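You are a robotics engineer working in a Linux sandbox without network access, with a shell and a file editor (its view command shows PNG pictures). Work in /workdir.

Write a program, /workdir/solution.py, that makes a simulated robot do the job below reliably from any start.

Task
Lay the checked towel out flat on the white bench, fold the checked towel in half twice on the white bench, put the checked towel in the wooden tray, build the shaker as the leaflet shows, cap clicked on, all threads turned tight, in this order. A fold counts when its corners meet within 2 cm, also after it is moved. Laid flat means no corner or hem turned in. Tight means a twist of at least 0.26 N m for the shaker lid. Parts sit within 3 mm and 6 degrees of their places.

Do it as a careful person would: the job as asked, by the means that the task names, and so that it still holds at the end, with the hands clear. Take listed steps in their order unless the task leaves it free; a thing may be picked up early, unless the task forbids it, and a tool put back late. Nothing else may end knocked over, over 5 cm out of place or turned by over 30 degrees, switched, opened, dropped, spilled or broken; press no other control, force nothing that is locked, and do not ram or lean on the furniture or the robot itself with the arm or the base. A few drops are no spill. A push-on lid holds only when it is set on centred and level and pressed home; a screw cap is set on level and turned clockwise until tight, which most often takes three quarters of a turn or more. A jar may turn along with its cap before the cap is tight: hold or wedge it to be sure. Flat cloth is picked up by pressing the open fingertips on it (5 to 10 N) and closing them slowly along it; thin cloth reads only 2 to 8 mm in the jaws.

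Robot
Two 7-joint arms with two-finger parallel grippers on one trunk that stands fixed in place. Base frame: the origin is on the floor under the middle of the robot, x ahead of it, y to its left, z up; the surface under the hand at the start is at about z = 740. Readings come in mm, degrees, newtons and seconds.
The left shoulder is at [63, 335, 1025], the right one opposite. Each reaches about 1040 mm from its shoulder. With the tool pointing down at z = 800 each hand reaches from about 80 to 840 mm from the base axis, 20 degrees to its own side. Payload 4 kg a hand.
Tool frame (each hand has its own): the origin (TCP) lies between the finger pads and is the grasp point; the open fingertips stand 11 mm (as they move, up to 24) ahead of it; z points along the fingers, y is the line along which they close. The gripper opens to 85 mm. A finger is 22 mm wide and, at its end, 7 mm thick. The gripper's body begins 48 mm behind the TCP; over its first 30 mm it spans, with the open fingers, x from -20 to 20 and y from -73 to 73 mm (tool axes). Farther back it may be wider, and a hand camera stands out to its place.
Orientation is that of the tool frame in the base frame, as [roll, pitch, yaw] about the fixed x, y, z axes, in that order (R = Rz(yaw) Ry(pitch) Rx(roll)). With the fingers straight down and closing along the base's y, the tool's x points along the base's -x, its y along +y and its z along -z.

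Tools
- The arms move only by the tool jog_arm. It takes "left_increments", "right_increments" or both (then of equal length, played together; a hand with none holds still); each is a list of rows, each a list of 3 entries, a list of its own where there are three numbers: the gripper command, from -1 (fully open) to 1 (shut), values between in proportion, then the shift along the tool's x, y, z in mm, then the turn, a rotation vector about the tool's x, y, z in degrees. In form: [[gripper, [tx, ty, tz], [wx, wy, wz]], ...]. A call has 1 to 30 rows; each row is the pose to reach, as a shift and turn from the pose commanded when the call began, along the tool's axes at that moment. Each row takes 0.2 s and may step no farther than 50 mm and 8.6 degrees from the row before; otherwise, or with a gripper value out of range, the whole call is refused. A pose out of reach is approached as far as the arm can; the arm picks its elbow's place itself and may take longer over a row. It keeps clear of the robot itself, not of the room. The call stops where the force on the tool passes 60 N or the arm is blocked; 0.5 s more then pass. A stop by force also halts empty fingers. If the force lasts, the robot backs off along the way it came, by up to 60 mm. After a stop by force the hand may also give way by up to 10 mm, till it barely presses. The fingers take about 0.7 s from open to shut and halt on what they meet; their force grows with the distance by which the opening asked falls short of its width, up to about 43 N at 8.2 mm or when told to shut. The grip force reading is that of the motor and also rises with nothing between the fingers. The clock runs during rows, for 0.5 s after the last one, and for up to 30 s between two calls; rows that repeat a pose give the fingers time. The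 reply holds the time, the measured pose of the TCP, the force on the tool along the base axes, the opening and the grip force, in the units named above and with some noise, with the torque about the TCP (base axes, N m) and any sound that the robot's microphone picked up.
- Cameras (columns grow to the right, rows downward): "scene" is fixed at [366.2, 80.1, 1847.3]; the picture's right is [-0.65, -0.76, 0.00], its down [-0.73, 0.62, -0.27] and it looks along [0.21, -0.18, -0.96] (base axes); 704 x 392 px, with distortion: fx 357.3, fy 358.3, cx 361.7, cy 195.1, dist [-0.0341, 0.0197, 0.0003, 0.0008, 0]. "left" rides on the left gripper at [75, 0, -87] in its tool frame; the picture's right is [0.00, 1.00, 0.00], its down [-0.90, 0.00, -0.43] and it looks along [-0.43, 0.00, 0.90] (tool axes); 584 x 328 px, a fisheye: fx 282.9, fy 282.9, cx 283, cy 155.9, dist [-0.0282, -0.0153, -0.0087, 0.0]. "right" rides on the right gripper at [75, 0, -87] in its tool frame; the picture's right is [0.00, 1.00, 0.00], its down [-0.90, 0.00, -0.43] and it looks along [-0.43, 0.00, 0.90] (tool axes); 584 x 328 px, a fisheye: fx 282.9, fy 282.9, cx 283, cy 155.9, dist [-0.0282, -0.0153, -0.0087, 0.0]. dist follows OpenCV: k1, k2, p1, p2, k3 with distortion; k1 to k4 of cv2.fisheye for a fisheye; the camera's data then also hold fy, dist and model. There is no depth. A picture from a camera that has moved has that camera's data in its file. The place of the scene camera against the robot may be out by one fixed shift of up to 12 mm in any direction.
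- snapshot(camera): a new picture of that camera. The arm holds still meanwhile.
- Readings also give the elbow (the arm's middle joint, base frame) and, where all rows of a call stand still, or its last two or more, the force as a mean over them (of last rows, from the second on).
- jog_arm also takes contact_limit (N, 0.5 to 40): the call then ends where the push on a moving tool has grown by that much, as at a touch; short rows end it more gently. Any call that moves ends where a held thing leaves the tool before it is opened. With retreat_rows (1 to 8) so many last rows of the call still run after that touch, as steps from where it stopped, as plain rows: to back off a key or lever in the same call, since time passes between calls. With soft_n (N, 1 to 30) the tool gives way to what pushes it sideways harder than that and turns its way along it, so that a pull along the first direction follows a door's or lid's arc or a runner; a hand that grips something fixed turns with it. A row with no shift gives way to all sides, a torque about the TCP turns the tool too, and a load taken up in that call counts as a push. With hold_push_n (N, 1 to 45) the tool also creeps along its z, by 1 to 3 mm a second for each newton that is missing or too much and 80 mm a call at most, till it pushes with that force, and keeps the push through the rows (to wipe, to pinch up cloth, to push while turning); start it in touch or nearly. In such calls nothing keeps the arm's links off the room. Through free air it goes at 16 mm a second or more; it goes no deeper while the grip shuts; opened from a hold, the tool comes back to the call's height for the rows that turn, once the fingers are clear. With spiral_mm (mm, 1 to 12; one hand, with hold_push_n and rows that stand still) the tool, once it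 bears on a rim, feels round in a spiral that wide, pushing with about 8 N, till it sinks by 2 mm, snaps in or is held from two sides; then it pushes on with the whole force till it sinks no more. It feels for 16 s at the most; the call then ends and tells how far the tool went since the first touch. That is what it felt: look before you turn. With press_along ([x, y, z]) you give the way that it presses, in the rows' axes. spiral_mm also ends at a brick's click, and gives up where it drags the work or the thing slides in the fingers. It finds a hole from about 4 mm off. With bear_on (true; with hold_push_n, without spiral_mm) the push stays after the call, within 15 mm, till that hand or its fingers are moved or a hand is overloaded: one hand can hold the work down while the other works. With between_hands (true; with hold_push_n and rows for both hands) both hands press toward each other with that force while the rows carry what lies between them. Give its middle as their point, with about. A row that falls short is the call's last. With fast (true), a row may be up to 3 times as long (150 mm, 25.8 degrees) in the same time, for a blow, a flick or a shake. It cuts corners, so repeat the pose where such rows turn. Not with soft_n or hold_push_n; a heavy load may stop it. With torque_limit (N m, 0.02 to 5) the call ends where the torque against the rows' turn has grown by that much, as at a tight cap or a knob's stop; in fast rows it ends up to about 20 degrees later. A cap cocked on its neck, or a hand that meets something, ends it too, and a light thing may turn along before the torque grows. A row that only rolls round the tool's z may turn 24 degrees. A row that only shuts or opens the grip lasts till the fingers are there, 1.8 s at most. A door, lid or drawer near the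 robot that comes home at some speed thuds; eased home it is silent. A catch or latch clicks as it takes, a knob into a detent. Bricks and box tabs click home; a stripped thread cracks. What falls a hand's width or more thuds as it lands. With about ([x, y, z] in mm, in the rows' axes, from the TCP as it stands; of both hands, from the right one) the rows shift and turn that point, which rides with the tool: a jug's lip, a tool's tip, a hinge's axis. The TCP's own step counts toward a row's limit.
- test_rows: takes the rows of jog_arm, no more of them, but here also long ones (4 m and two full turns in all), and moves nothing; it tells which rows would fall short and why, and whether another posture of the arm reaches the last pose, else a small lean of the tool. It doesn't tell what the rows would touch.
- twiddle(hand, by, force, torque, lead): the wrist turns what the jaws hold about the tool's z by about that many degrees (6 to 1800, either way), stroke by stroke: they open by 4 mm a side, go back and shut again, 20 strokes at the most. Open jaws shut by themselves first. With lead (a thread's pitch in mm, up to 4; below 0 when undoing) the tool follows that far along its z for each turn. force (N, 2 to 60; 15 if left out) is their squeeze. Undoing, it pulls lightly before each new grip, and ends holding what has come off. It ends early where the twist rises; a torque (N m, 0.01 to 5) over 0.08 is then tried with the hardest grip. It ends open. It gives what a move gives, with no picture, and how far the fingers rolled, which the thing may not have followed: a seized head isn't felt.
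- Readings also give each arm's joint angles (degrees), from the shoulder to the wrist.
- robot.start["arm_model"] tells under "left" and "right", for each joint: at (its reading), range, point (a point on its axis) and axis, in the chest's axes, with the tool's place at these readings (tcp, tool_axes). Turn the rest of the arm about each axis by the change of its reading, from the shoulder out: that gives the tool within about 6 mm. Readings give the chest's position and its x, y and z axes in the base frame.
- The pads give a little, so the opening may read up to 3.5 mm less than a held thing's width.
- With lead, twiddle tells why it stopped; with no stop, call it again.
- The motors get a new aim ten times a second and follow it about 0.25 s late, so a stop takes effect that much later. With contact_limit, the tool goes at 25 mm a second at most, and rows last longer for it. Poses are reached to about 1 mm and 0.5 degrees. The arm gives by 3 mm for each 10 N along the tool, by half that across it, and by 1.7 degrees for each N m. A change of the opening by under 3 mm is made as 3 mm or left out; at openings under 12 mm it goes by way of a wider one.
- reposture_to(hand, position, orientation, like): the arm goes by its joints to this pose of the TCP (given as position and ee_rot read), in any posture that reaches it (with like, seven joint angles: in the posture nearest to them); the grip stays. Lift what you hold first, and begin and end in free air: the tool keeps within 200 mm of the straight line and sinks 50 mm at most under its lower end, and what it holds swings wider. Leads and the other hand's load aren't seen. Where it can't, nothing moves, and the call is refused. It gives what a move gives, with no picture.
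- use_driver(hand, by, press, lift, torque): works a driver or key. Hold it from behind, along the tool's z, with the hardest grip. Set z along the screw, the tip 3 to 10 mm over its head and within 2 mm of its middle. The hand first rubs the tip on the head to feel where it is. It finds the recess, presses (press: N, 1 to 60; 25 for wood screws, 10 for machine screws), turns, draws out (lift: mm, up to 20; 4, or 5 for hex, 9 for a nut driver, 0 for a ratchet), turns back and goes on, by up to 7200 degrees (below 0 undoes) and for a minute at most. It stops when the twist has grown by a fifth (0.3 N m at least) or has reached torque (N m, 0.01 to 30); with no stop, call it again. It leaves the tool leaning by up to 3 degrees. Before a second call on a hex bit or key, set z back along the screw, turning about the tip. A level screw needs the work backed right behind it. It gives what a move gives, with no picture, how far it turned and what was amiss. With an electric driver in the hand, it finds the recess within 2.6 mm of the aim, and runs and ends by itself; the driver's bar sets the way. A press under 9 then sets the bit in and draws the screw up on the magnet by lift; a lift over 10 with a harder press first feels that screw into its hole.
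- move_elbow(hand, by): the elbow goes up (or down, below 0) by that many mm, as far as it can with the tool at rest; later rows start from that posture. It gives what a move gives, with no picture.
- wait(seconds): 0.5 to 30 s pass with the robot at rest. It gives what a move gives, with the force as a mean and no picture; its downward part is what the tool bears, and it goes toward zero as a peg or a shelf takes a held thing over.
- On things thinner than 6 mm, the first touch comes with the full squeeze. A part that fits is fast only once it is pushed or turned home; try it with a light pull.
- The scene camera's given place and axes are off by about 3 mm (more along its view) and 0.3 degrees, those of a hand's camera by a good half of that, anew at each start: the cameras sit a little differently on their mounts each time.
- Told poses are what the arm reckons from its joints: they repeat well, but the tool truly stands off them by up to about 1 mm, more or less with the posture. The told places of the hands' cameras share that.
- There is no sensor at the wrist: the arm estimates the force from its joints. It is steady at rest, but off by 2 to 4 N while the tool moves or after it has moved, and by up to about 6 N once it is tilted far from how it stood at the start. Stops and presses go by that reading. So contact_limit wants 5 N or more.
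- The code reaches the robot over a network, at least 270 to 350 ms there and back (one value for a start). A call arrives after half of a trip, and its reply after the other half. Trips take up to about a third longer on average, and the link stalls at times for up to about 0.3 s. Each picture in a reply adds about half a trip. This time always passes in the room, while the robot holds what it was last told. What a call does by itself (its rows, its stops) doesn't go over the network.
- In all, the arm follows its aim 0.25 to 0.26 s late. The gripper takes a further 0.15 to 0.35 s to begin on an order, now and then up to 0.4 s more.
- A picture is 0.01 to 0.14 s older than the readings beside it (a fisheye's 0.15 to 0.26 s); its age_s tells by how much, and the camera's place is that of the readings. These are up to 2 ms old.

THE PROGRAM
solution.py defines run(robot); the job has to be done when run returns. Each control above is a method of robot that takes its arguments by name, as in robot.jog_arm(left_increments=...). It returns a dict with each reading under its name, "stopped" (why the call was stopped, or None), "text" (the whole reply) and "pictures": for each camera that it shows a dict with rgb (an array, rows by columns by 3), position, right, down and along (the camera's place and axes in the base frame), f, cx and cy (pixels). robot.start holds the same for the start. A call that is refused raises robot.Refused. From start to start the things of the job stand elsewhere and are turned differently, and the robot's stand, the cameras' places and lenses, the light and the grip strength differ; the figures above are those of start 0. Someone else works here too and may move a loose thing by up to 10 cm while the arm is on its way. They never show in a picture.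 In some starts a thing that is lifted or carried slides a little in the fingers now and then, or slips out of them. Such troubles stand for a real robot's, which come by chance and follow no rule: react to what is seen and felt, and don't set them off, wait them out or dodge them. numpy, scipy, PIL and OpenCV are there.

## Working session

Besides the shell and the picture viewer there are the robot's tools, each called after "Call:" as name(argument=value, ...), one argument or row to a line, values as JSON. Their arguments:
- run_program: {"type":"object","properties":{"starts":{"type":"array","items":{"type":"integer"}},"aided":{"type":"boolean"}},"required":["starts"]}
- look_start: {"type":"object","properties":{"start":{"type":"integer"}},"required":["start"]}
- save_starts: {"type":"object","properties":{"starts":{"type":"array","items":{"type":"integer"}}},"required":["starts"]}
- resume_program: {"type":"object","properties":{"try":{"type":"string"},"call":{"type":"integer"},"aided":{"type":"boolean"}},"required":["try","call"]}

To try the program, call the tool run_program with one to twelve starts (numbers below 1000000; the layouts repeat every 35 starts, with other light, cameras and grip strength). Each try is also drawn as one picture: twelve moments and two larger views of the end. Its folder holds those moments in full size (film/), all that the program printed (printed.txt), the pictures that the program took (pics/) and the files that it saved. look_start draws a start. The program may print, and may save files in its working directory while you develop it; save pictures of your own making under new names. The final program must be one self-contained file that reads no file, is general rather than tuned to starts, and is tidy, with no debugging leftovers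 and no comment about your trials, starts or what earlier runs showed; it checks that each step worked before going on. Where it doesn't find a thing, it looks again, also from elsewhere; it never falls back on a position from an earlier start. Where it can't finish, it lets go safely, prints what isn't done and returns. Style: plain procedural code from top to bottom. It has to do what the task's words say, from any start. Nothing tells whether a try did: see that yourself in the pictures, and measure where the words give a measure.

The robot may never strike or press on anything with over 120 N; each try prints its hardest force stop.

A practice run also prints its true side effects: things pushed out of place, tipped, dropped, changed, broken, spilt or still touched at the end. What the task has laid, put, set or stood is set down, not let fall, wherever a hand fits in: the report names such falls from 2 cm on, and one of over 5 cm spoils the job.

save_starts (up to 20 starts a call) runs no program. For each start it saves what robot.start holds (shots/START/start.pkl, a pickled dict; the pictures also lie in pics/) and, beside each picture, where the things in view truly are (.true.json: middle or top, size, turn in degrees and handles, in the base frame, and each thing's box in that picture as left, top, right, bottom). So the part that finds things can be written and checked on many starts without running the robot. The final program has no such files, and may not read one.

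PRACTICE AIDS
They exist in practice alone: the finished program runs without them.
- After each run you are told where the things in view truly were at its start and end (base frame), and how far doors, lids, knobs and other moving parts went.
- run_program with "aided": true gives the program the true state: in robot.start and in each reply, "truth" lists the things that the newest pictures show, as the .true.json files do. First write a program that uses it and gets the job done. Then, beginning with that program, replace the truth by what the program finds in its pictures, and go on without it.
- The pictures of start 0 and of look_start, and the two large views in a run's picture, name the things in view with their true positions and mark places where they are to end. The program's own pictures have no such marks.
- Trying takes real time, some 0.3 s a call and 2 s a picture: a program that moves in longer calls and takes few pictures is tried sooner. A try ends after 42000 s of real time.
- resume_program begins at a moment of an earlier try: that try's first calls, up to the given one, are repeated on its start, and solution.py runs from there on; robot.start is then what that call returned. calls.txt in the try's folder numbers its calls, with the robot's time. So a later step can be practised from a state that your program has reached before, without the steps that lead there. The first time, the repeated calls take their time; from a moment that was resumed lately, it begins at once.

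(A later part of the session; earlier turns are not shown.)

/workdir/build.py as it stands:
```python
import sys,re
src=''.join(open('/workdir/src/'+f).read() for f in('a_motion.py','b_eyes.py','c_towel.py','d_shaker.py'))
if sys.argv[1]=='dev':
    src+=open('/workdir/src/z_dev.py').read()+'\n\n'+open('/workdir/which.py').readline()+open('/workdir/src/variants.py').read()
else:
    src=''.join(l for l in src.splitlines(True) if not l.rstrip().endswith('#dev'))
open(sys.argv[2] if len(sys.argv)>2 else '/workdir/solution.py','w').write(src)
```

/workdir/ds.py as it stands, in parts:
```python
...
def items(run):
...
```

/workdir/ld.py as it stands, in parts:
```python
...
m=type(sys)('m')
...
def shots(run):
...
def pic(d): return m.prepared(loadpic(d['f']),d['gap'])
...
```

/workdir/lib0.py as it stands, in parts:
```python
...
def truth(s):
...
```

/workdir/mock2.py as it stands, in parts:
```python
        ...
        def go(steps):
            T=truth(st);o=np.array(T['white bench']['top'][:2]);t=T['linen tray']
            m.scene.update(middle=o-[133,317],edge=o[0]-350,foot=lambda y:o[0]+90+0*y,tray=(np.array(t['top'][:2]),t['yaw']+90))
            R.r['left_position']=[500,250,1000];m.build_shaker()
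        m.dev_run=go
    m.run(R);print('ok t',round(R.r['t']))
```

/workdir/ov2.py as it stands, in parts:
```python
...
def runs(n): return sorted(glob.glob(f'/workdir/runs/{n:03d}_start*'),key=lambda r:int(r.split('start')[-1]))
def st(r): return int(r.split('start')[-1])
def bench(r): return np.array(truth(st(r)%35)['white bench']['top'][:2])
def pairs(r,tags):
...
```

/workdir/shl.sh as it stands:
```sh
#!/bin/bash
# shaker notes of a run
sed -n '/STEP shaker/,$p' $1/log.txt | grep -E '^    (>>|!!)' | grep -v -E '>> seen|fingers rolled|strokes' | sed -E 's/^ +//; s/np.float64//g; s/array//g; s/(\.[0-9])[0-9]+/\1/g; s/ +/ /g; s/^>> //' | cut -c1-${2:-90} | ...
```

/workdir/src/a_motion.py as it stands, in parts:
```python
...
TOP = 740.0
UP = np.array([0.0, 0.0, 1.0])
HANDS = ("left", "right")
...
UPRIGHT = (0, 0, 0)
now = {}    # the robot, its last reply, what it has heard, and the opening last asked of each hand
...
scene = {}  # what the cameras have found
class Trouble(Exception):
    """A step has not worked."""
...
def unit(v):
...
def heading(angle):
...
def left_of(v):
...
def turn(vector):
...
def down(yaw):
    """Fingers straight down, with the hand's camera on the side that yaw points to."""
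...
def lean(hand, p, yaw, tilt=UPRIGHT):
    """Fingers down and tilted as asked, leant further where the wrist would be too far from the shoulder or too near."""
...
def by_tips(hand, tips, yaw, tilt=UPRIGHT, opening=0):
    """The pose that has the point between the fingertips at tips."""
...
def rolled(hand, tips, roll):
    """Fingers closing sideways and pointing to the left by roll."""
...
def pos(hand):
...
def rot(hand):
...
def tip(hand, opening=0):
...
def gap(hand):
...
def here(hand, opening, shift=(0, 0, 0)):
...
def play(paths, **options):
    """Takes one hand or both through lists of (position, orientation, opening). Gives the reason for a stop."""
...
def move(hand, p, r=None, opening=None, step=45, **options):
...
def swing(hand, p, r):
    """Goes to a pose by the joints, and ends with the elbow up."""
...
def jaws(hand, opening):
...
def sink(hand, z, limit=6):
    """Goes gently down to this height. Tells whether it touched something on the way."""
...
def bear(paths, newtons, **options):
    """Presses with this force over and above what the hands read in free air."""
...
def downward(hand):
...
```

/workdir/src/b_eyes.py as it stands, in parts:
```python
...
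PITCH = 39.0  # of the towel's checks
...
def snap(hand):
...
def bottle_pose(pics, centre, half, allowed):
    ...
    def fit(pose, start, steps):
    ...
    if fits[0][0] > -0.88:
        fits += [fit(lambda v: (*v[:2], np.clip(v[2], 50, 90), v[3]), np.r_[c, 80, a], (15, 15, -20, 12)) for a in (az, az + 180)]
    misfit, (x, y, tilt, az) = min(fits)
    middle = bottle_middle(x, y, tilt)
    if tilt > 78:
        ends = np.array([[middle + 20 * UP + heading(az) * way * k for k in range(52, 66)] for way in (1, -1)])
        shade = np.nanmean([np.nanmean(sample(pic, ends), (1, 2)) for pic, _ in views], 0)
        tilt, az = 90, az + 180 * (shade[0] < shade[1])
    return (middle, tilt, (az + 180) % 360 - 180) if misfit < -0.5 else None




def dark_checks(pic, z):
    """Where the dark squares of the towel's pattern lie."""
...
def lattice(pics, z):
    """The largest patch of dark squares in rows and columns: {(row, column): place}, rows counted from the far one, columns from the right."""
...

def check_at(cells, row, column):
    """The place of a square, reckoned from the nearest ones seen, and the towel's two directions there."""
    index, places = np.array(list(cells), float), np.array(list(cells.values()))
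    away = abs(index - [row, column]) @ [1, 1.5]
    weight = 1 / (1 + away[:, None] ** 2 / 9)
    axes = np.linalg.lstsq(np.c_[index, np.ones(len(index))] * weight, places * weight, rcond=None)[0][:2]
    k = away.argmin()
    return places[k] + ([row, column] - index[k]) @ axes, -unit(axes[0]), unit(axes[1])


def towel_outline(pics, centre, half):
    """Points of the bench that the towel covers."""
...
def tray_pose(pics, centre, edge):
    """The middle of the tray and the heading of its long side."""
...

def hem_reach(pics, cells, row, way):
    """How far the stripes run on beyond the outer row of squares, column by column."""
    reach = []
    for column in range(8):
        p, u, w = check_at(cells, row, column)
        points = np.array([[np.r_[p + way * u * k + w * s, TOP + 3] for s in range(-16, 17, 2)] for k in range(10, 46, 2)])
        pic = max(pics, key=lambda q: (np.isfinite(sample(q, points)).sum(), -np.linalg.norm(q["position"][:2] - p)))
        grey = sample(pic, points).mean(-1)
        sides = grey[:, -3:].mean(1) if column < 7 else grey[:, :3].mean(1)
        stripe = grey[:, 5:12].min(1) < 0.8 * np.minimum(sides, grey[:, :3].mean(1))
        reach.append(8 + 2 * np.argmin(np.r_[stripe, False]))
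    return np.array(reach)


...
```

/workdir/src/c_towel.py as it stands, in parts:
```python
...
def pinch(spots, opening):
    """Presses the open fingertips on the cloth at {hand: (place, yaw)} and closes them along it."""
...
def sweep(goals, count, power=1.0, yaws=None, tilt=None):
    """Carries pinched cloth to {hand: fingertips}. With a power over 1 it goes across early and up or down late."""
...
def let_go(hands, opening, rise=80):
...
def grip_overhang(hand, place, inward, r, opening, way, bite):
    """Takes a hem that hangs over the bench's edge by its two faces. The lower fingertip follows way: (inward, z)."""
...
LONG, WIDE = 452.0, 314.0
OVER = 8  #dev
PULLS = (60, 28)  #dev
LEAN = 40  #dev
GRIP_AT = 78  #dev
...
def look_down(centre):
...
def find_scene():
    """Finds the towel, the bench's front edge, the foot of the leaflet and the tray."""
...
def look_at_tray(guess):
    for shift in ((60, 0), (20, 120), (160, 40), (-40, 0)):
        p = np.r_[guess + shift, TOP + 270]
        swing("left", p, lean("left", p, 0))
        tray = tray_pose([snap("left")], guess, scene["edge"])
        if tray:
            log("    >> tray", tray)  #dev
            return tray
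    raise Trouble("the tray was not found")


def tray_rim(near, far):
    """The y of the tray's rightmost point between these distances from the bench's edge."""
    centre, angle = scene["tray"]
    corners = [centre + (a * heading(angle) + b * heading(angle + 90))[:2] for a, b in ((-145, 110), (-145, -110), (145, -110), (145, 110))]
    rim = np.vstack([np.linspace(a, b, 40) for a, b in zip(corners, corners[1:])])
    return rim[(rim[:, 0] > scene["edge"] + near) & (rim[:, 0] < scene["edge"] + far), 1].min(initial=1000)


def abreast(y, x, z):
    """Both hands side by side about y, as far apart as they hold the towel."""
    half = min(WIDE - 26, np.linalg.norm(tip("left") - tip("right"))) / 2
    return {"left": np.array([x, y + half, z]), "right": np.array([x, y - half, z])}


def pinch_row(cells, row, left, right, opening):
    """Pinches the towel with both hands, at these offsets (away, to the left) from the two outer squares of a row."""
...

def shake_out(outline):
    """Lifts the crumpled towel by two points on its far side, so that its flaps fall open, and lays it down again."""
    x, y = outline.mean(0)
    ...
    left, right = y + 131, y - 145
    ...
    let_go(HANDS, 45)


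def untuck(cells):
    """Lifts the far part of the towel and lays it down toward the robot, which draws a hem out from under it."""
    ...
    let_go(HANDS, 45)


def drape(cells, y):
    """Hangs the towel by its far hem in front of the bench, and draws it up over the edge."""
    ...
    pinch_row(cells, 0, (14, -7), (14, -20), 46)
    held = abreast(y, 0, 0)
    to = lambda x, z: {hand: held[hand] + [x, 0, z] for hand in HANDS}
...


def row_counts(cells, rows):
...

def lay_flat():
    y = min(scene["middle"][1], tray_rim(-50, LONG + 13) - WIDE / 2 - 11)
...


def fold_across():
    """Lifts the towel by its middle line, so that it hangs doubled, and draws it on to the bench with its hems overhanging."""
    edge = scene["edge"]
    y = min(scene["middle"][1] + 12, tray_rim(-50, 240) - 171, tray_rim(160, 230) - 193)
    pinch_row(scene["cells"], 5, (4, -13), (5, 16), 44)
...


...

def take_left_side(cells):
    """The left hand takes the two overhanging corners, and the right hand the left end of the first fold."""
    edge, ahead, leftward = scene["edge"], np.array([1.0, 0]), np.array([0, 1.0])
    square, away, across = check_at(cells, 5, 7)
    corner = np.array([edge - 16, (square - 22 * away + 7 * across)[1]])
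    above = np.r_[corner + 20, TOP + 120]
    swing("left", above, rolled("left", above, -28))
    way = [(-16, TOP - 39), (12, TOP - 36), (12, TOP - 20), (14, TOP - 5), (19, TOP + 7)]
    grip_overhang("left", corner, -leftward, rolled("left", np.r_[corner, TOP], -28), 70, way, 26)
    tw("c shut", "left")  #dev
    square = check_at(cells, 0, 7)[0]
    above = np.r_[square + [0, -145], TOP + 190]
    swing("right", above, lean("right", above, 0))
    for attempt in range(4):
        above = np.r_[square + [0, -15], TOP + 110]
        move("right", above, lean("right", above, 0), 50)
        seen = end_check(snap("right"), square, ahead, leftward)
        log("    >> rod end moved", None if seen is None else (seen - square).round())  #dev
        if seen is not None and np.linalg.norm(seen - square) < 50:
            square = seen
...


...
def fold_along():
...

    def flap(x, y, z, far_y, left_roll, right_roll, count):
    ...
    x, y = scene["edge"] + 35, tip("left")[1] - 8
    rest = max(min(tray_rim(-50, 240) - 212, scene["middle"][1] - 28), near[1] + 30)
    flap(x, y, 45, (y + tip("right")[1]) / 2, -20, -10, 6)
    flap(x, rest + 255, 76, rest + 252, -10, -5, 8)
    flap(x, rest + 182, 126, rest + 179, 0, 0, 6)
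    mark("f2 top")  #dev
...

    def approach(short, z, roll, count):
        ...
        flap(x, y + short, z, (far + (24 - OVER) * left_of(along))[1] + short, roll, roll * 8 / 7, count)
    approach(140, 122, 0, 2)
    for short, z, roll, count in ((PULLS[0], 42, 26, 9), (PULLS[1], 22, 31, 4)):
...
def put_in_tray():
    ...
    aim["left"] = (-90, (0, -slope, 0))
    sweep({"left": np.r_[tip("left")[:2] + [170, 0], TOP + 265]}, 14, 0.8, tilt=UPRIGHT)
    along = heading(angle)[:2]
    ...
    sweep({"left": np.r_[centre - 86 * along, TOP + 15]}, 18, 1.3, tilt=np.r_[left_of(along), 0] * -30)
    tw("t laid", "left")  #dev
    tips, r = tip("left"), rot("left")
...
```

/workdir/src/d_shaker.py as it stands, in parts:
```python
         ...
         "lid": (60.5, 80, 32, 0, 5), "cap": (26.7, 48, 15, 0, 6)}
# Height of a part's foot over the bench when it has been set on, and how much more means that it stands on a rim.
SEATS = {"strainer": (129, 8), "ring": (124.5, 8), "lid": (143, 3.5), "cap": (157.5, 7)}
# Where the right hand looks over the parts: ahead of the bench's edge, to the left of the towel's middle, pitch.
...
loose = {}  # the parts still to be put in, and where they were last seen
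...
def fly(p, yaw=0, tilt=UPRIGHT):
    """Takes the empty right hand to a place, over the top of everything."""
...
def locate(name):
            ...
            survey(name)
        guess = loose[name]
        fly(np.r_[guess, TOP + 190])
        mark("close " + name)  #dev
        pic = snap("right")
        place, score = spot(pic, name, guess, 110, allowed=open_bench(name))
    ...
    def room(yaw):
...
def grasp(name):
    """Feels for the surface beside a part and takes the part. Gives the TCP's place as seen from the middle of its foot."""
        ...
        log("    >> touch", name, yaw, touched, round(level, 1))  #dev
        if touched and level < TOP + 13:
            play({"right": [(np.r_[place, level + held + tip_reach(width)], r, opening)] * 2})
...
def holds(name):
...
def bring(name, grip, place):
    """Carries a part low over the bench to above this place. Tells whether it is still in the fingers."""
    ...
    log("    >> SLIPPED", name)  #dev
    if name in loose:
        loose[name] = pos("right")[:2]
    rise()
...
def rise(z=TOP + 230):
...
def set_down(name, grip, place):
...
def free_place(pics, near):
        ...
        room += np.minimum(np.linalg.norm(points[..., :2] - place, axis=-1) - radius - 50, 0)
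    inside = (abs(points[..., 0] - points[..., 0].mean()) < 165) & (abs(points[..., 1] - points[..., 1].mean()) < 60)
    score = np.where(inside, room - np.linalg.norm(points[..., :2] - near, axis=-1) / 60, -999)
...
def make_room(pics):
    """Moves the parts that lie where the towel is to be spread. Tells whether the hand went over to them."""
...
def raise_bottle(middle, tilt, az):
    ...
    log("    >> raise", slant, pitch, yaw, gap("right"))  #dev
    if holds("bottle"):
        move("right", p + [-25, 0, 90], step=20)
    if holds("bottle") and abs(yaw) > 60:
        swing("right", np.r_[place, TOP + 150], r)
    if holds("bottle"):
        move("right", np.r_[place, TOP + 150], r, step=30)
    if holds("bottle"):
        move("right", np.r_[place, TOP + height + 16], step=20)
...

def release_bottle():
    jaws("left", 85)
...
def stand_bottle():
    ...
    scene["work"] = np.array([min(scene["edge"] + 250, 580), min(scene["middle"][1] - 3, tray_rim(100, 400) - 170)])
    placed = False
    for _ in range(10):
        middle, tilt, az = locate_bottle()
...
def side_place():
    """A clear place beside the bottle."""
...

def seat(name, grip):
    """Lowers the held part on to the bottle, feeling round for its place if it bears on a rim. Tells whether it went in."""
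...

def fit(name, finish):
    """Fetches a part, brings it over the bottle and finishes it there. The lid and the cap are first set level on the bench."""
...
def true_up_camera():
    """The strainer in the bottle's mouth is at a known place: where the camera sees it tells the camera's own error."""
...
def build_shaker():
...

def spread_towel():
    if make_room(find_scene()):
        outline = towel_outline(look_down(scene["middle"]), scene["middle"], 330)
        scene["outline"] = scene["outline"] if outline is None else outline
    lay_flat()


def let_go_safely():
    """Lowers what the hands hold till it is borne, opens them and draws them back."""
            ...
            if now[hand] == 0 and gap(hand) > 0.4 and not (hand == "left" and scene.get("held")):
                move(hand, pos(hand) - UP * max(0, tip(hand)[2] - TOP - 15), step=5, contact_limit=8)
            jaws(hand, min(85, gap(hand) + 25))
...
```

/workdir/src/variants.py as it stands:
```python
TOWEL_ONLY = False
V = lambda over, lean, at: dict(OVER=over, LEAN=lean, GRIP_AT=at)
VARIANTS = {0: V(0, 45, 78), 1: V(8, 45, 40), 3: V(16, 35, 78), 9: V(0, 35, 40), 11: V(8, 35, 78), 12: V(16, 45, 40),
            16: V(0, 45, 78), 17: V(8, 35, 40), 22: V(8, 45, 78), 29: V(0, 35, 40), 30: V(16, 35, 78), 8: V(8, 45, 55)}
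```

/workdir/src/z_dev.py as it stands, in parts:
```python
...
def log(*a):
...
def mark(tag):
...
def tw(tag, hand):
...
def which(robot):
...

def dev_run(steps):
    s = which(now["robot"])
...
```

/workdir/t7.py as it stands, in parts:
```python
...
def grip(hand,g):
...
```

View /tmp/v.png

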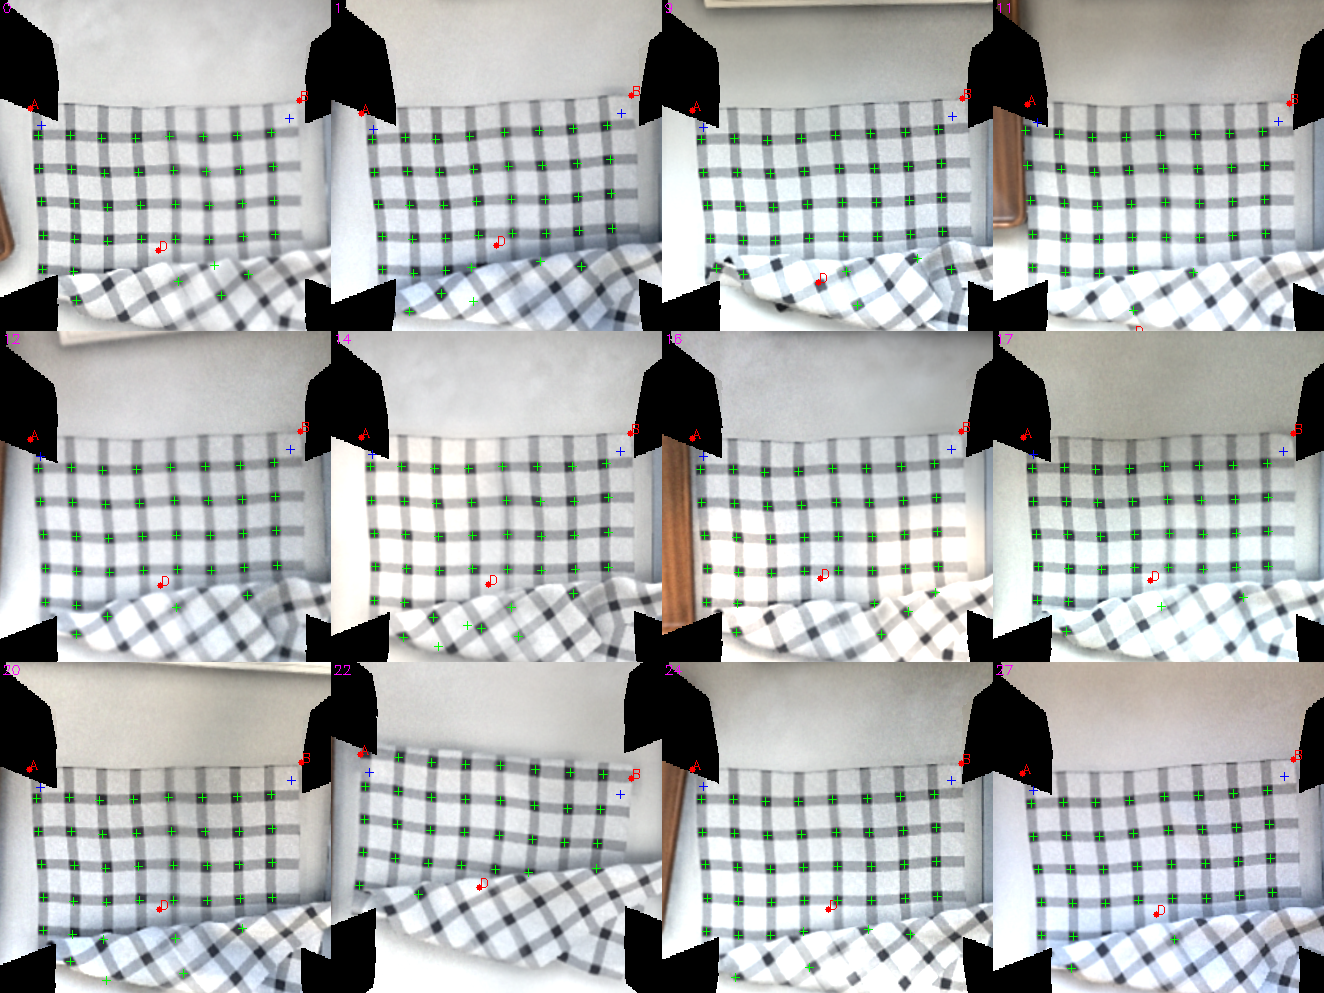

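```bash
cd /workdir; python3 - <<'E'
from ov2 import *
for r in runs(30):
    S=shots(r)
    for name in('strainer','ring','lid','cap'):
        d=[d for d in S if d['tag']=='seat '+name and name in d['at'] and 'bottle' in d['at']]
        if d: print(st(r),name,' | '.join('%s t%.0f z%s bt%.1f'%((x['at'][name][0]-x['at']['bottle'][0])[:2].round(1),x['at'][name][1],x['at'][name][3][0],x['at']['bottle'][1]) for x in d[:3]))
E
bash shl.sh runs/030_start22 60 | tr ';' '\n' | tail -32 | tr '\n' ';'
python3 - <<'E'
from lib0 import truth
import numpy as np
for s in (3,10,11,16,21,25,26):
    T=truth(s);b=np.array(T['white bench']['top'][:2]);t=T['linen tray']
    print(s,(np.array(t['top'][:2])-b).round(),t['top'][2],t['yaw']+90,t['size'],[(k,(np.array(v.get('centre',v.get('top'))[:2])-b).round().tolist()) for k,v in T.items() if np.array(v.get('centre',v.get('top'))[1])>t['top'][1] and abs(v.get('centre',v.get('top'))[2]-800)<150 and k!='white bench'])
E
```

```text
0 strainer [0. 0.] t0 z868.0 bt0.0
0 ring [13.  0.] t0 z864.0 bt0.0
0 lid [0. 0.] t0 z882.0 bt0.0
0 cap [0. 0.] t0 z897.0 bt0.0
1 strainer [-1. -1.] t0 z868.0 bt0.0
1 ring [14. -1.] t0 z864.0 bt0.0
1 lid [0. 0.] t0 z882.0 bt0.0
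1 cap [ 0. -1.] t0 z897.0 bt0.0
3 strainer [2. 1.] t0 z868.0 bt0.0
3 ring [17.  1.] t8 z882.0 bt0.0 | [16.  0.] t28 z857.0 bt0.0 | [17.  2.] t35 z851.0 bt2.0
9 strainer [0. 1.] t0 z868.0 bt0.0
9 ring [14.  0.] t14 z870.0 bt0.0 | [14.  0.] t14 z869.0 bt0.0 | [14.  0.] t14 z870.0 bt0.0
9 lid [0. 0.] t0 z882.0 bt0.0
9 cap [0. 0.] t0 z897.0 bt0.0
11 strainer [-1.  1.] t0 z868.0 bt0.0
11 ring [15.  2.] t1 z891.0 bt0.0 | [14.  0.] t0 z864.0 bt0.0
11 lid [2. 2.] t0 z892.0 bt0.0 | [0. 0.] t0 z882.0 bt0.0
11 cap [0. 0.] t0 z897.0 bt0.0
16 strainer [-2.  0.] t0 z868.0 bt1.0
16 ring [14.  2.] t1 z891.0 bt0.0 | [14.  0.] t0 z864.0 bt0.0
16 lid [0. 1.] t0 z882.0 bt0.0
16 cap [0. 1.] t0 z897.0 bt0.0
17 strainer [-2.  1.] t0 z872.0 bt0.0
17 ring [16.  0.] t5 z886.0 bt0.0 | [15.  0.] t24 z861.0 bt0.0 | [15.  1.] t26 z859.0 bt1.0
17 lid [1. 0.] t1 z882.0 bt1.0
17 cap [0. 0.] t0 z898.0 bt1.0
22 strainer [-1.  0.] t0 z868.0 bt0.0
22 ring [15.  0.] t4 z885.0 bt0.0 | [14.  2.] t1 z863.0 bt1.0
22 lid [-2. -5.] t0 z892.0 bt1.0 | [-9.  2.] t13 z880.0 bt2.0 | [-11.   2.] t24 z871.0 bt2.0
close bottle (([ 598.3, -448.0 , 817. ]), 0, 0);close bottle (([ 582.4, -119.3, 817. ]), 0, 0);close ball [ 418.5 -368. ] 2.7;touch ball 0 True 748.4;got ball 37.6;!! heard: thud;close strainer [ 707. -407.4] 2.4;touch strainer 0 True 742.5;got strainer 9.2;seat strainer 870.5 [ 0.6 -0.1];bias [ 1.3 -0.1] 1.8;close ring [ 493.8 -452.3] 2.8;touch ring -10 True 748.3;got ring 59.2;seat ring 888.5 [0.8 0.3];!! the right tool went since the first touch: [0.5, 5.7, -1.;seat ring 863.9 [2.2 6.1];close lid [ 386.7 -451.2] 2.0;touch lid 0 True 748.3;got lid 60.0;close lid [ 689.8 -214. ] 1.9;touch lid 0 True 740.4;got lid 60.0;seat lid 892.5 [-0.7 -0.0];!! the right tool went since the first touch: [-9.6, 5.6, -4;seat lid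 888.4 [-9.3 5.9];!! the right tool went since the first touch: [0.0, 1.6, -3.;seat lid 885.0 [-8.6 7.3];SLIPPED lid;close lid [ 538.5 -364.8] 0.0;!! EXC Traceback (most recent call last):;;3 [-148.  -44.] 746.0 3.0 [208.0, 278.0] []
10 [-70.   0.] 746.0 20.0 [208.0, 278.0] []
11 [-35. -48.] 746.0 2.0 [208.0, 278.0] []
16 [-121.  -41.] 746.0 2.0 [208.0, 278.0] []
21 [-104.  -47.] 746.0 -3.0 [208.0, 278.0] []
25 [-39. -43.] 746.0 0.0 [208.0, 278.0] []
26 [-101.  -15.] 746.0 18.0 [208.0, 278.0] []
```

```bash
cd /workdir; python3 - <<'E'
import re
def sub(f,a,b,n=1):
    s=open(f).read(); assert s.count(a)>=1,(f,a[:50]); open(f,'w').write(s.replace(a,b) if n==0 else s.replace(a,b,n))
def between(f,a,b,new):
    s=open(f).read(); i=s.index(a); j=s.index(b,i); open(f,'w').write(s[:i]+new+s[j:])
C='src/c_towel.py';B='src/b_eyes.py';D='src/d_shaker.py'
sub(B,"        stripe = grey[:, 5:12].min(1) < 0.8 * np.minimum(sides, grey[:, :3].mean(1))\n        reach.append(8 + 2 * np.argmin(np.r_[stripe, False]))",
      "        ended = grey[:, 5:12].min(1) > 0.8 * np.minimum(sides, grey[:, :3].mean(1))\n        reach.append(8 + 2 * np.argmax(np.r_[ended, True]))")
sub(B,"def hem_reach(pics, cells, row, way):\n    \"\"\"How far the stripes run on beyond the outer row of squares, column by column.\"\"\"","def hem_reach(pics, cells):\n    \"\"\"How far the stripes run on beyond the far row of squares, column by column.\"\"\"")
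sub(B,"check_at(cells, row, column)\n        points = np.array([[np.r_[p + way * u * k","check_at(cells, 0, column)\n        points = np.array([[np.r_[p + u * k")
sub(B,"return (middle, tilt, (az + 180) % 360 - 180) if misfit < -0.5 else None\n\n\n\n","return (middle, tilt, (az + 180) % 360 - 180) if misfit < -0.5 else None\n\n")
sub(C,"OVER = 8  #dev","OVER = 8  #dev\nHIGH = 126  #dev")
between(C,"def shake_out(outline):","def untuck(cells):",'''def shake_out(pics, y):
    """Lifts the crumpled towel at two squares on its far side, so that its flaps fall open, and lays it down again."""
    outline = towel_outline(pics, scene["middle"], 330)
    if outline is None:
        raise Trouble("the towel was lost from sight")
    dots = np.array([p for pic in pics for p in dark_checks(pic, TOP + 4)])

    def square(offset):
        nearest = dots[np.linalg.norm(dots - outline.mean(0) - offset, axis=1).argmin()]
        return dots[np.linalg.norm(dots - nearest, axis=1) < 14].mean(0)
    left, right = square((34, 129)) + [9, -9], square((72, -140)) + [8, -20]
    log("    >> lift", left.round(), right.round())  #dev
    pinch({"left": (left, -90), "right": (right, 90)}, 50)
    edge, half = scene["edge"], (left[1] - right[1] - 4) / 2
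    sweep({"left": np.r_[left + [-33, 0], TOP + 290], "right": np.array([left[0] - 33, right[1] + 4, TOP + 325])}, 12)
    sweep({"left": np.array([edge + 380, y + half, TOP + 270]), "right": np.array([edge + 380, y - half, TOP + 305])}, 7)
    sweep({"left": np.array([edge + 125, y + half, TOP + 35]), "right": np.array([edge + 90, y - half, TOP + 60])}, 14, 1.35)
    let_go(HANDS, 45)


''')
between(C,"def drape(cells, y):","    held = abreast(y, 0, 0)",'''def drape(cells, reach, y):
    """Hangs the towel by the ends of its far hem in front of the bench, and draws it up over the edge."""
    def hold(columns, aside):
        seen = [column for column in columns if (0, column) in cells] or columns[:1]
        column = next((column for column in seen if reach[column] >= 26), seen[0])
        return 14 if reach[column] >= 26 else -10, aside if column == columns[0] else PITCH * (column - columns[0])
    edge = scene["edge"]
    far = min(scene["foot"](y - WIDE / 2) + 2, scene["foot"](y + WIDE / 2) + 2, edge + LONG + 13)
    pinch_row(cells, 0, hold((7, 6, 5), -5), hold((0, 1, 2), -19), 46)
''')
between(C,"def lay_flat():","def fold_across():",'''def lay_flat(pics):
    y = min(scene["middle"][1] - 9, tray_rim(-50, LONG + 13) - WIDE / 2)
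    cells, draped = {}, False
    for _ in range(8):
        counts = row_counts(cells, 10)
        reach = hem_reach(pics, cells) if cells else np.zeros(8)
        hem_out = (abs(reach - 34) < 5).sum() >= 3
        log("    >> rows", counts, reach)  #dev
        if draped and hem_out and counts.min() >= 7 and counts.sum() >= 78:
            scene["cells"] = cells
            return
        try:
            if counts[:4].sum() < 18:
                draped = False
                shake_out(pics, y - 9)
            elif draped and not hem_out and counts[:6].sum() >= 42:
                draped = False
                untuck(cells)
            else:
                draped = True
                drape(cells, reach, y)
        except Trouble:
            log("    !! flat step failed")  #dev
            draped = False
            let_go_safely()
        mark("flat" if draped else "l1")  #dev
        pics = look_down((scene["edge"] + (220 if draped else 200), y))
        cells = lattice(pics, TOP + 2.5)
    raise Trouble("the towel would not lie flat")


''')
sub(C,'y = min(scene["middle"][1] + 12, tray_rim(-50, 240) - 171, tray_rim(160, 230) - 193)','y = min(scene["middle"][1], tray_rim(-50, 240) - 183)')
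sub(C,'def abreast(y, x, z):','''def nudge_tray():
    """Slides the tray a little to the left where it leaves the towel too little room. Tells whether it did."""
    need = min(40, scene["middle"][1] + max(191 - tray_rim(-50, 240), 161 - tray_rim(-50, LONG + 13)))
    log("    >> nudge", round(need))  #dev
    if need < 8:
        return False
    centre, angle = look_at_tray(scene["tray"][0])
    pose = lambda s, z: by_tips("left", np.r_[centre, TOP + z] + s * heading(angle + 90), angle - 90, opening=85)
    swing("left", *pose(60, 120)[:2])
    move("left", *pose(60, 16), step=20)
    move("left", *pose(93 + need, 16), step=6, contact_limit=25)
    play({"left": [here("left", 85, shift) for shift in ((0, -12, 0), (0, -12, 120))]})
    scene["tray"] = look_at_tray(centre + [0, need])
    return True


def abreast(y, x, z):''')
between(C,"def take_left_side(cells):","    for attempt in range(4):",'''def take_left_side(cells):
    """The left hand takes the two overhanging corners while the right holds the towel down. Then that takes the first fold's left end."""
    edge, ahead, leftward = scene["edge"], np.array([1.0, 0]), np.array([0, 1.0])
    square, away, across = check_at(cells, 5, 7)
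    corner = np.array([edge - 16, (square - 22 * away + 7 * across)[1]])
    above = np.r_[corner + 20, TOP + 120]
    swing("left", above, rolled("left", above, -28))
    square = check_at(cells, 0, 7)[0]
    above = np.r_[square + [0, -145], TOP + 190]
    swing("right", above, lean("right", above, 0))
    play({"right": [by_tips("right", np.r_[square - 35 * away - 25 * across, TOP + z], 0) for z in (60, 60, 30, 12, 12)]})
    bear({"right": [here("right", 0)] * 4}, 9, press_along=downward("right"), bear_on=True)
    way = [(-16, TOP - 34), (11, TOP - 33), (11, TOP - 20), (14, TOP - 5), (19, TOP + 7)]
    grip_overhang("left", corner, -leftward, rolled("left", np.r_[corner, TOP], -28), 85, way, 26)
    tw("c shut", "left")  #dev
    move("right", pos("right") + 25 * UP, step=10)
''')
sub(C,"np.linalg.norm(seen - square) < 50","np.linalg.norm(seen - square) < 30")
sub(C,'scene["middle"][1] - 28), near[1] + 30)','scene["middle"][1] - 36), near[1] + 30)')
sub(C,"flap(x, rest + 182, 126, rest + 179, 0, 0, 6)","flap(x, rest + 182, HIGH, rest + 179, 0, 0, 6)")
sub(C,"approach(140, 122, 0, 2)","approach(140, HIGH - 4, 0, 2)")
between(C,'    sweep({"left": np.r_[tip("left")[:2] + [170, 0], TOP + 265]}','    tw("t laid", "left")','''    sweep({"left": np.r_[tip("left")[:2] + [170, 0], TOP + 290]}, 15, 0.8, tilt=UPRIGHT)
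    along = heading(angle)[:2]
    aside = left_of(along) * (GRIP_AT - WIDE / 4)
    sweep({"left": np.r_[centre + 112 * along + 0.4 * aside, TOP + 290]}, 14, yaws={"left": angle - 90})
    tw("t hang", "left")  #dev
    sweep({"left": np.r_[centre + 112 * along + 0.4 * aside, TOP + 240]}, 4)
    sweep({"left": np.r_[centre - 86 * along + aside, TOP + 15]}, 18, 1.3, tilt=np.r_[left_of(along), 0] * -30)
''')
# shaker
between(D,"def spread_towel():","def let_go_safely():",'''def spread_towel():
    pics = find_scene()
    if make_room(pics) | nudge_tray():
        pics = look_down(scene["middle"])
    lay_flat(pics)


''')
sub(D,"if touched and level < TOP + 13:",'if touched and level < TOP + (16 if name == "ball" else 12):')
sub(D,'inside = (abs(points[..., 0] - points[..., 0].mean()) < 165) & (abs(points[..., 1] - points[..., 1].mean()) < 60)','inside = (abs(points[..., 0] - scene["edge"] - 250) < 125) & (abs(points[..., 1] - points[..., 1].mean()) < 55)')
sub(D,'''    if holds("bottle") and abs(yaw) > 60:
        swing("right", np.r_[place, TOP + 150], r)
    if holds("bottle"):
        move("right", np.r_[place, TOP + 150], r, step=30)
''','''    if holds("bottle"):
        swing("right", np.r_[place, TOP + 160], r)
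''')
sub(D,'''    placed = False
    for _ in range(10):''','''    clear = np.r_[scene["work"] + [0, 380], TOP + 260]
    move("left", clear, lean("left", clear, -90), 85)
    placed = False
    for _ in range(10):''')
sub(D,"def release_bottle():",'''def step_aside(place):
    """The left hand carries the bottle away from a part that has come to lie beside it."""
    x, y = scene["work"]
    choices = np.clip([place[0] - 135, place[0] + 135], max(scene["edge"] + 70, 380), min(scene["edge"] + 340, 670))
    shift = max(choices, key=lambda to: min(abs(to - place[0]), 120) + 30 * ((to - place[0]) * (x - place[0]) > 0)) - x
    log("    >> step aside", shift)  #dev
    rise()
    play({"left": [here("left", 0, (shift * s, 0, z)) for s, z in ((0, 6), (0.25, 8), (0.5, 8), (0.75, 8), (1, 8), (1, 4), (1, 0), (1, 0))]})
    scene["work"] = np.array([x + shift, y])
    scene["bottle"] = (np.r_[scene["work"], TOP + 75], 0, 0)


def release_bottle():''')
sub(D,'''        guess = loose[name]
        fly(np.r_[guess, TOP + 190])''','''        guess = loose[name]
        if scene.get("held") and np.linalg.norm(guess - scene["work"]) < 110:
            step_aside(guess)
        fly(np.r_[guess, TOP + 190])''')
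sub(D,'''    if name in loose:
        loose[name] = pos("right")[:2]''','''    if name in loose:
        loose[name] = pos("right")[:2] if pos("right")[2] - grip[2] < TOP + 70 else None''')
between(D,"def seat(name, grip):","def fit(name, finish):",'''def hook_on(grip):
    """Dips one side of the ring or lid down beside the neck, draws that side against the neck and levels it there."""
    r = rot("right")
    way = unit(r[:, 0] * [1, 1, 0])

    def pose(offset, z, tilt):
        slant = turn(np.cross(UP, way) * tilt)
        return np.r_[scene["work"], TOP + RIM + z] + offset * way + slant @ grip, slant @ r, 0
    dip = [(4, z, 12) for z in (20, 20, 12, 6, 3, 1.5, 1.5)] + [(offset, 1.5, 12) for offset in (2, 0, -1.5, -2.5, -2.5)]
    play({"right": [pose(*step) for step in dip + [(-2.5, 0, 8), (-2.5, -1.5, 4), (-2.5, -3, 0), (-1, -4, 0), (0, -4, 0)]]})


def seat(name, grip):
    """Lowers the held part on to the bottle, feeling round for its place if it bears on a rim. Tells whether it went in."""
    height, slack, spirals = SEATS[name]
    if name in ("ring", "lid"):
        hook_on(grip)
        log("    >> hooked", now["reply"]["right_force"])  #dev
    for spiral in (*spirals, 0):
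        sink("right", TOP + height + grip[2] - 6)
        log("    >> seat", name, round(pos("right")[2] - grip[2], 1), ((pos("right") - grip)[:2] - scene["work"]).round(1))  #dev
        tw("seat " + name, "right")  #dev
        if pos("right")[2] - grip[2] < TOP + height + slack:
            return holds(name)
        if spiral and holds(name):
            bear({"right": [here("right", 0)] * 3}, 10, spiral_mm=spiral, press_along=downward("right"))
    return False


''')
sub(D,'''# Height of a part's foot over the bench when it has been set on, and how much more means that it stands on a rim.
SEATS = {"strainer": (129, 8), "ring": (124.5, 8), "lid": (143, 3.5), "cap": (157.5, 7)}''','''# Height of a part's foot over the bench when it has been set on, how much more means that it stands on a rim, spirals to try then.
SEATS = {"strainer": (129, 8, (5, 8)), "ring": (124.5, 8, ()), "lid": (143, 3, (5,)), "cap": (157.5, 7, (5, 8))}
RIM = 151  # height of the bottle's mouth''')
E
grep -n "scene\[\"outline\"\]\|outline=" src/*.py
```

```text
src/c_towel.py:168:    scene.update(middle=middle, outline=outline, edge=edge, foot=leaflet_foot(pics, middle[1], edge + 385, edge + 560))
src/d_shaker.py:22:    taken += [(p, 22) for p in scene["outline"][::60]]
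src/d_shaker.py:302:    scene.update(outline=np.empty((0, 2)), bottle=None)
```

```bash
cd /workdir; cat > ed.py <<'E'
def sub(f,a,b):
    s=open(f).read(); assert s.count(a)>=1,(f,a[:60]); open(f,'w').write(s.replace(a,b,1))
def between(f,a,b,new):
    s=open(f).read(); i=s.index(a); j=s.index(b,i); open(f,'w').write(s[:i]+new+s[j:])
A='/workdir/src/a_motion.py';C='/workdir/src/c_towel.py';B='/workdir/src/b_eyes.py';D='/workdir/src/d_shaker.py';Z='/workdir/src/z_dev.py'
E
python3 - <<'E'
from ed import *
sub(C,'''    for shift in ((60, 0), (20, 120), (160, 40), (-40, 0)):
        p = np.r_[guess + shift, TOP + 270]
        swing("left", p, lean("left", p, 0))
        tray = tray_pose([snap("left")], guess, scene["edge"])''','''    for shift in ((0, -50), (0, 70), (110, 0), (-90, 0)):
        p = np.r_[guess + shift, TOP + 280]
        swing("left", p, lean("left", p, -90))
        mark("tray")  #dev
        tray = tray_pose([snap("left")], guess, scene["edge"])''')
sub(C,'centre, angle = look_at_tray(scene["tray"][0])\n    pose','centre, angle = scene["tray"]\n    pose')
sub(C,'''    swing("left", *pose(60, 120)[:2])
''','''    move("left", *pose(60, 140))
''')
sub(D,'''                move(hand, pos(hand) - UP * max(0, tip(hand)[2] - TOP - 15), step=5, contact_limit=8)''','''                if gap(hand) < 7:
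                    move(hand, np.r_[max(pos(hand)[0], scene["edge"] + 250), pos(hand)[1:]], step=20)
                move(hand, pos(hand) - UP * max(0, tip(hand)[2] - TOP - 15), step=5, contact_limit=8)''')
between(Z,"def dev_run(steps):","TOWEL_ONLY = False" if False else "    try:\n        try:",'''def trials(name, offsets):
    grip = None
    for off in offsets:
        if grip is None:
            grip = grasp(name)
            if not bring(name, grip, scene["work"]):
                grip = None
                continue
        work = scene["work"]
        scene["work"] = work + off
        ok = seat(name, grip)
        scene["work"] = work
        log("    >> TRIAL", name, off, ok)
        if ok:
            z = TOP + SEATS[name][0] + grip[2] + 0.3
            play({"right": [(np.r_[work + grip[:2], z], rot("right"), 72)] * 4 + [(np.r_[work + grip[:2], z], rot("right"), 0)] * 5})
            if off is offsets[-1]:
                jaws("right", 72); rise(); del loose[name]
                return
            move("right", pos("right") + 45 * UP, step=10)
        else:
            rise(TOP + 190 + grip[2])
            set_down(name, grip, side_place())
            grip = None


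def trial_run(v):
    stand_bottle()
    fit("strainer", set_on)
    true_up_camera()
    for name in ("ring", "lid"):
        if v.get(name):
            trials(name, v[name])


def dev_run(steps):
    s = which(now["robot"])
    v = VARIANTS.get(s, {})
    globals().update(v)
    log("    >> variant", s, v)
''')
sub(Z,"            build_shaker()\n",'            trial_run(v) if v.get("ring") or v.get("lid") else build_shaker()\n')
open('src/variants.py','w').write('''TOWEL_ONLY = False
V = lambda high, over, lean, at: dict(TOWEL_ONLY=True, HIGH=high, OVER=over, LEAN=lean, GRIP_AT=at)
O = [[0, 0], [2, 0], [-2, 0], [0, 2], [0, -2], [-2, 2], [3, -2]]
VARIANTS = {0: V(126, 8, 45, 30), 1: V(142, 4, 40, 45), 9: V(142, 12, 40, 30), 11: V(126, 8, 40, 45), 12: V(134, 8, 40, 60),
            16: V(142, 4, 45, 30), 17: V(134, 12, 40, 45), 22: V(142, 8, 40, 45), 30: V(134, 4, 40, 30),
            8: dict(SKIP=True, ring=O[:3]), 3: dict(SKIP=True, ring=O), 24: dict(SKIP=True, ring=O[:1], lid=O[1:])}
''')
E
cat > /tmp/a2.py <<'E'
import sys;sys.path.insert(0,'/workdir')
from ov2 import *
for r in runs(30):
    a,b=pairs(r,['start'])[-1];P=[pic(a),pic(b)];bc=bench(r)
    outline=m.towel_outline(P,bc+[-140,-306],330)
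    dots=np.array([p for q in P for p in m.dark_checks(q,744)])
    def square(offset):
        nearest = dots[np.linalg.norm(dots - outline.mean(0) - offset, axis=1).argmin()]
        return dots[np.linalg.norm(dots - nearest, axis=1) < 14].mean(0)
    left, right = square((34, 129)) + [9, -9], square((72, -140)) + [8, -20]
    print(st(r),(outline.mean(0)-bc).round(),(left-bc).round(),(right-bc).round(),(b['T'][:,:2]-bc).tolist())
E
python3 /tmp/a2.py; python3 build.py dev; python3 mock2.py towel runs/029_start20 2>&1 | tail -20; python3 mock2.py shaker runs/027_start21 2>&1 | tail
```

```text
0 [-140. -304.] [ -97. -187.] [ -60. -466.] [[-333.0, -167.0], [-94.0, -339.0], [43.0, -508.0], [-192.0, -313.0]]
1 [-138. -309.] [ -96. -189.] [ -58. -467.] [[-333.0, -167.0], [-94.0, -339.0], [43.0, -508.0], [-192.0, -313.0]]
3 [-139. -309.] [-100. -187.] [ -57. -470.] [[-333.0, -167.0], [-94.0, -339.0], [43.0, -508.0], [-192.0, -313.0]]
8 [-142. -306.] [-100. -188.] [ -60. -468.] [[-333.0, -167.0], [-94.0, -339.0], [43.0, -508.0], [-192.0, -313.0]]
9 [-142. -307.] [-100. -188.] [ -60. -472.] [[-333.0, -167.0], [-94.0, -339.0], [43.0, -508.0], [-192.0, -313.0]]
11 [-139. -302.] [ -97. -182.] [ -59. -467.] [[-333.0, -167.0], [-94.0, -339.0], [43.0, -508.0], [-192.0, -313.0]]
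12 [-139. -306.] [ -99. -188.] [ -59. -468.] [[-333.0, -167.0], [-94.0, -339.0], [43.0, -508.0], [-192.0, -313.0]]
16 [-142. -305.] [-100. -187.] [ -61. -468.] [[-333.0, -167.0], [-94.0, -339.0], [43.0, -508.0], [-192.0, -313.0]]
17 [-142. -305.] [-103. -189.] [ -61. -466.] [[-333.0, -167.0], [-94.0, -339.0], [43.0, -508.0], [-192.0, -313.0]]
22 [-134. -276.] [ -94. -154.] [ -52. -435.] [[-327.0, -138.0], [-86.0, -307.0], [54.0, -474.0], [-184.0, -282.0]]
29 [-140. -309.] [-100. -191.] [ -59. -468.] [[-333.0, -167.0], [-94.0, -339.0], [43.0, -508.0], [-192.0, -313.0]]
30 [-141. -307.] [ -98. -186.] [ -59. -466.] [[-333.0, -167.0], [-94.0, -339.0], [43.0, -508.0], [-192.0, -313.0]]
  CLOSE 21 ['dev_run1678', 'fold_along968', 'take_left_side935']
  CLOSE 22 ['fold_along968', 'take_left_side936', 'bear225']
  CLOSE -7 ['fold_along968', 'take_left_side938', 'grip_overhang658']
  CLOSE 11 ['fold_along968', 'take_left_side938', 'grip_overhang659']
  CLOSE 14 ['fold_along968', 'take_left_side938', 'grip_overhang660']
  CLOSE 6 ['fold_along968', 'take_left_side938', 'grip_overhang662']
  CLOSE 3 ['fold_along968', 'take_left_side938', 'grip_overhang666']
  CLOSE 16 ['dev_run1678', 'fold_along968', 'take_left_side940']
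  CLOSE 13 ['fold_along968', 'take_left_side948', 'scoop642']
  CLOSE 13 ['take_left_side948', 'scoop644', 'bear225']
  CLOSE 20 ['take_left_side948', 'scoop645', 'clamp583']
  CLOSE 25 ['fold_along977', 'flap974', 'carry921']
  reach? left [ 251. -188.  772.] 725 ['approach994', 'flap974', 'carry921']
ok t 233
  CLOSE 23 ['fit1436', 'drop_in1448', 'jaws214']
  CLOSE 11 ['set_on1453', 'seat1419', 'sink219']
  CLOSE -4 ['fit1436', 'set_on1455', 'jaws214']
  CLOSE 17 ['build_shaker1517', 'fit1438', 'rise1239']
  CLOSE 11 ['fit1436', 'screw_on1475', 'jaws214']
ok t 239
```

```bash
cd /workdir; python3 - <<'E'
from ed import *
sub(C,"square((34, 129)) + [9, -9], square((72, -140)) + [8, -20]","square((34, 129)) + [11, -7], square((72, -140)) + [8, -18]")
sub(C,'by_tips("right", np.r_[square - 35 * away - 25 * across, TOP + z], 0) for','by_tips("right", np.r_[square - 20 * away - 30 * across, TOP + z], 0, (0, 15, 0)) for')
E
python3 build.py dev; python3 mock2.py towel runs/029_start20 2>&1 | tail -20;python3 mock2.py towel runs/029_start11 2>&1 | tail -20; sed -n '/^def balls/,/^class/p' mock.py | head -20
```

```text
  CLOSE 13 ['fold_along968', 'take_left_side948', 'scoop642']
  CLOSE 13 ['take_left_side948', 'scoop644', 'bear225']
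  CLOSE 20 ['take_left_side948', 'scoop645', 'clamp583']
  CLOSE 25 ['fold_along977', 'flap974', 'carry921']
  reach? left [ 251. -188.  772.] 725 ['approach994', 'flap974', 'carry921']
ok t 233
  reach? left [689. -68. 842.] 728 ['spread_towel1530', 'lay_flat873', 'drape845']
  reach? left [ 295. -224.  804.] 728 ['approach994', 'flap974', 'carry921']
  reach? left [ 293. -268.  785.] 725 ['approach994', 'flap974', 'carry921']
ok t 270
def balls(p,r,g):
    out=[(p+r@[0,0,z],rad) for z,rad in((10,10+g/4),(-20,14+g/4),(-55,30+g/4),(-90,42),(-140,45),(-200,45),(-260,48),(-310,55))]
    return out+[(p+r@[75,0,-95],28)]
def clear(a,b): return min(np.linalg.norm(p-q)-r-s for p,r in a for q,s in b)
class Mock:
```

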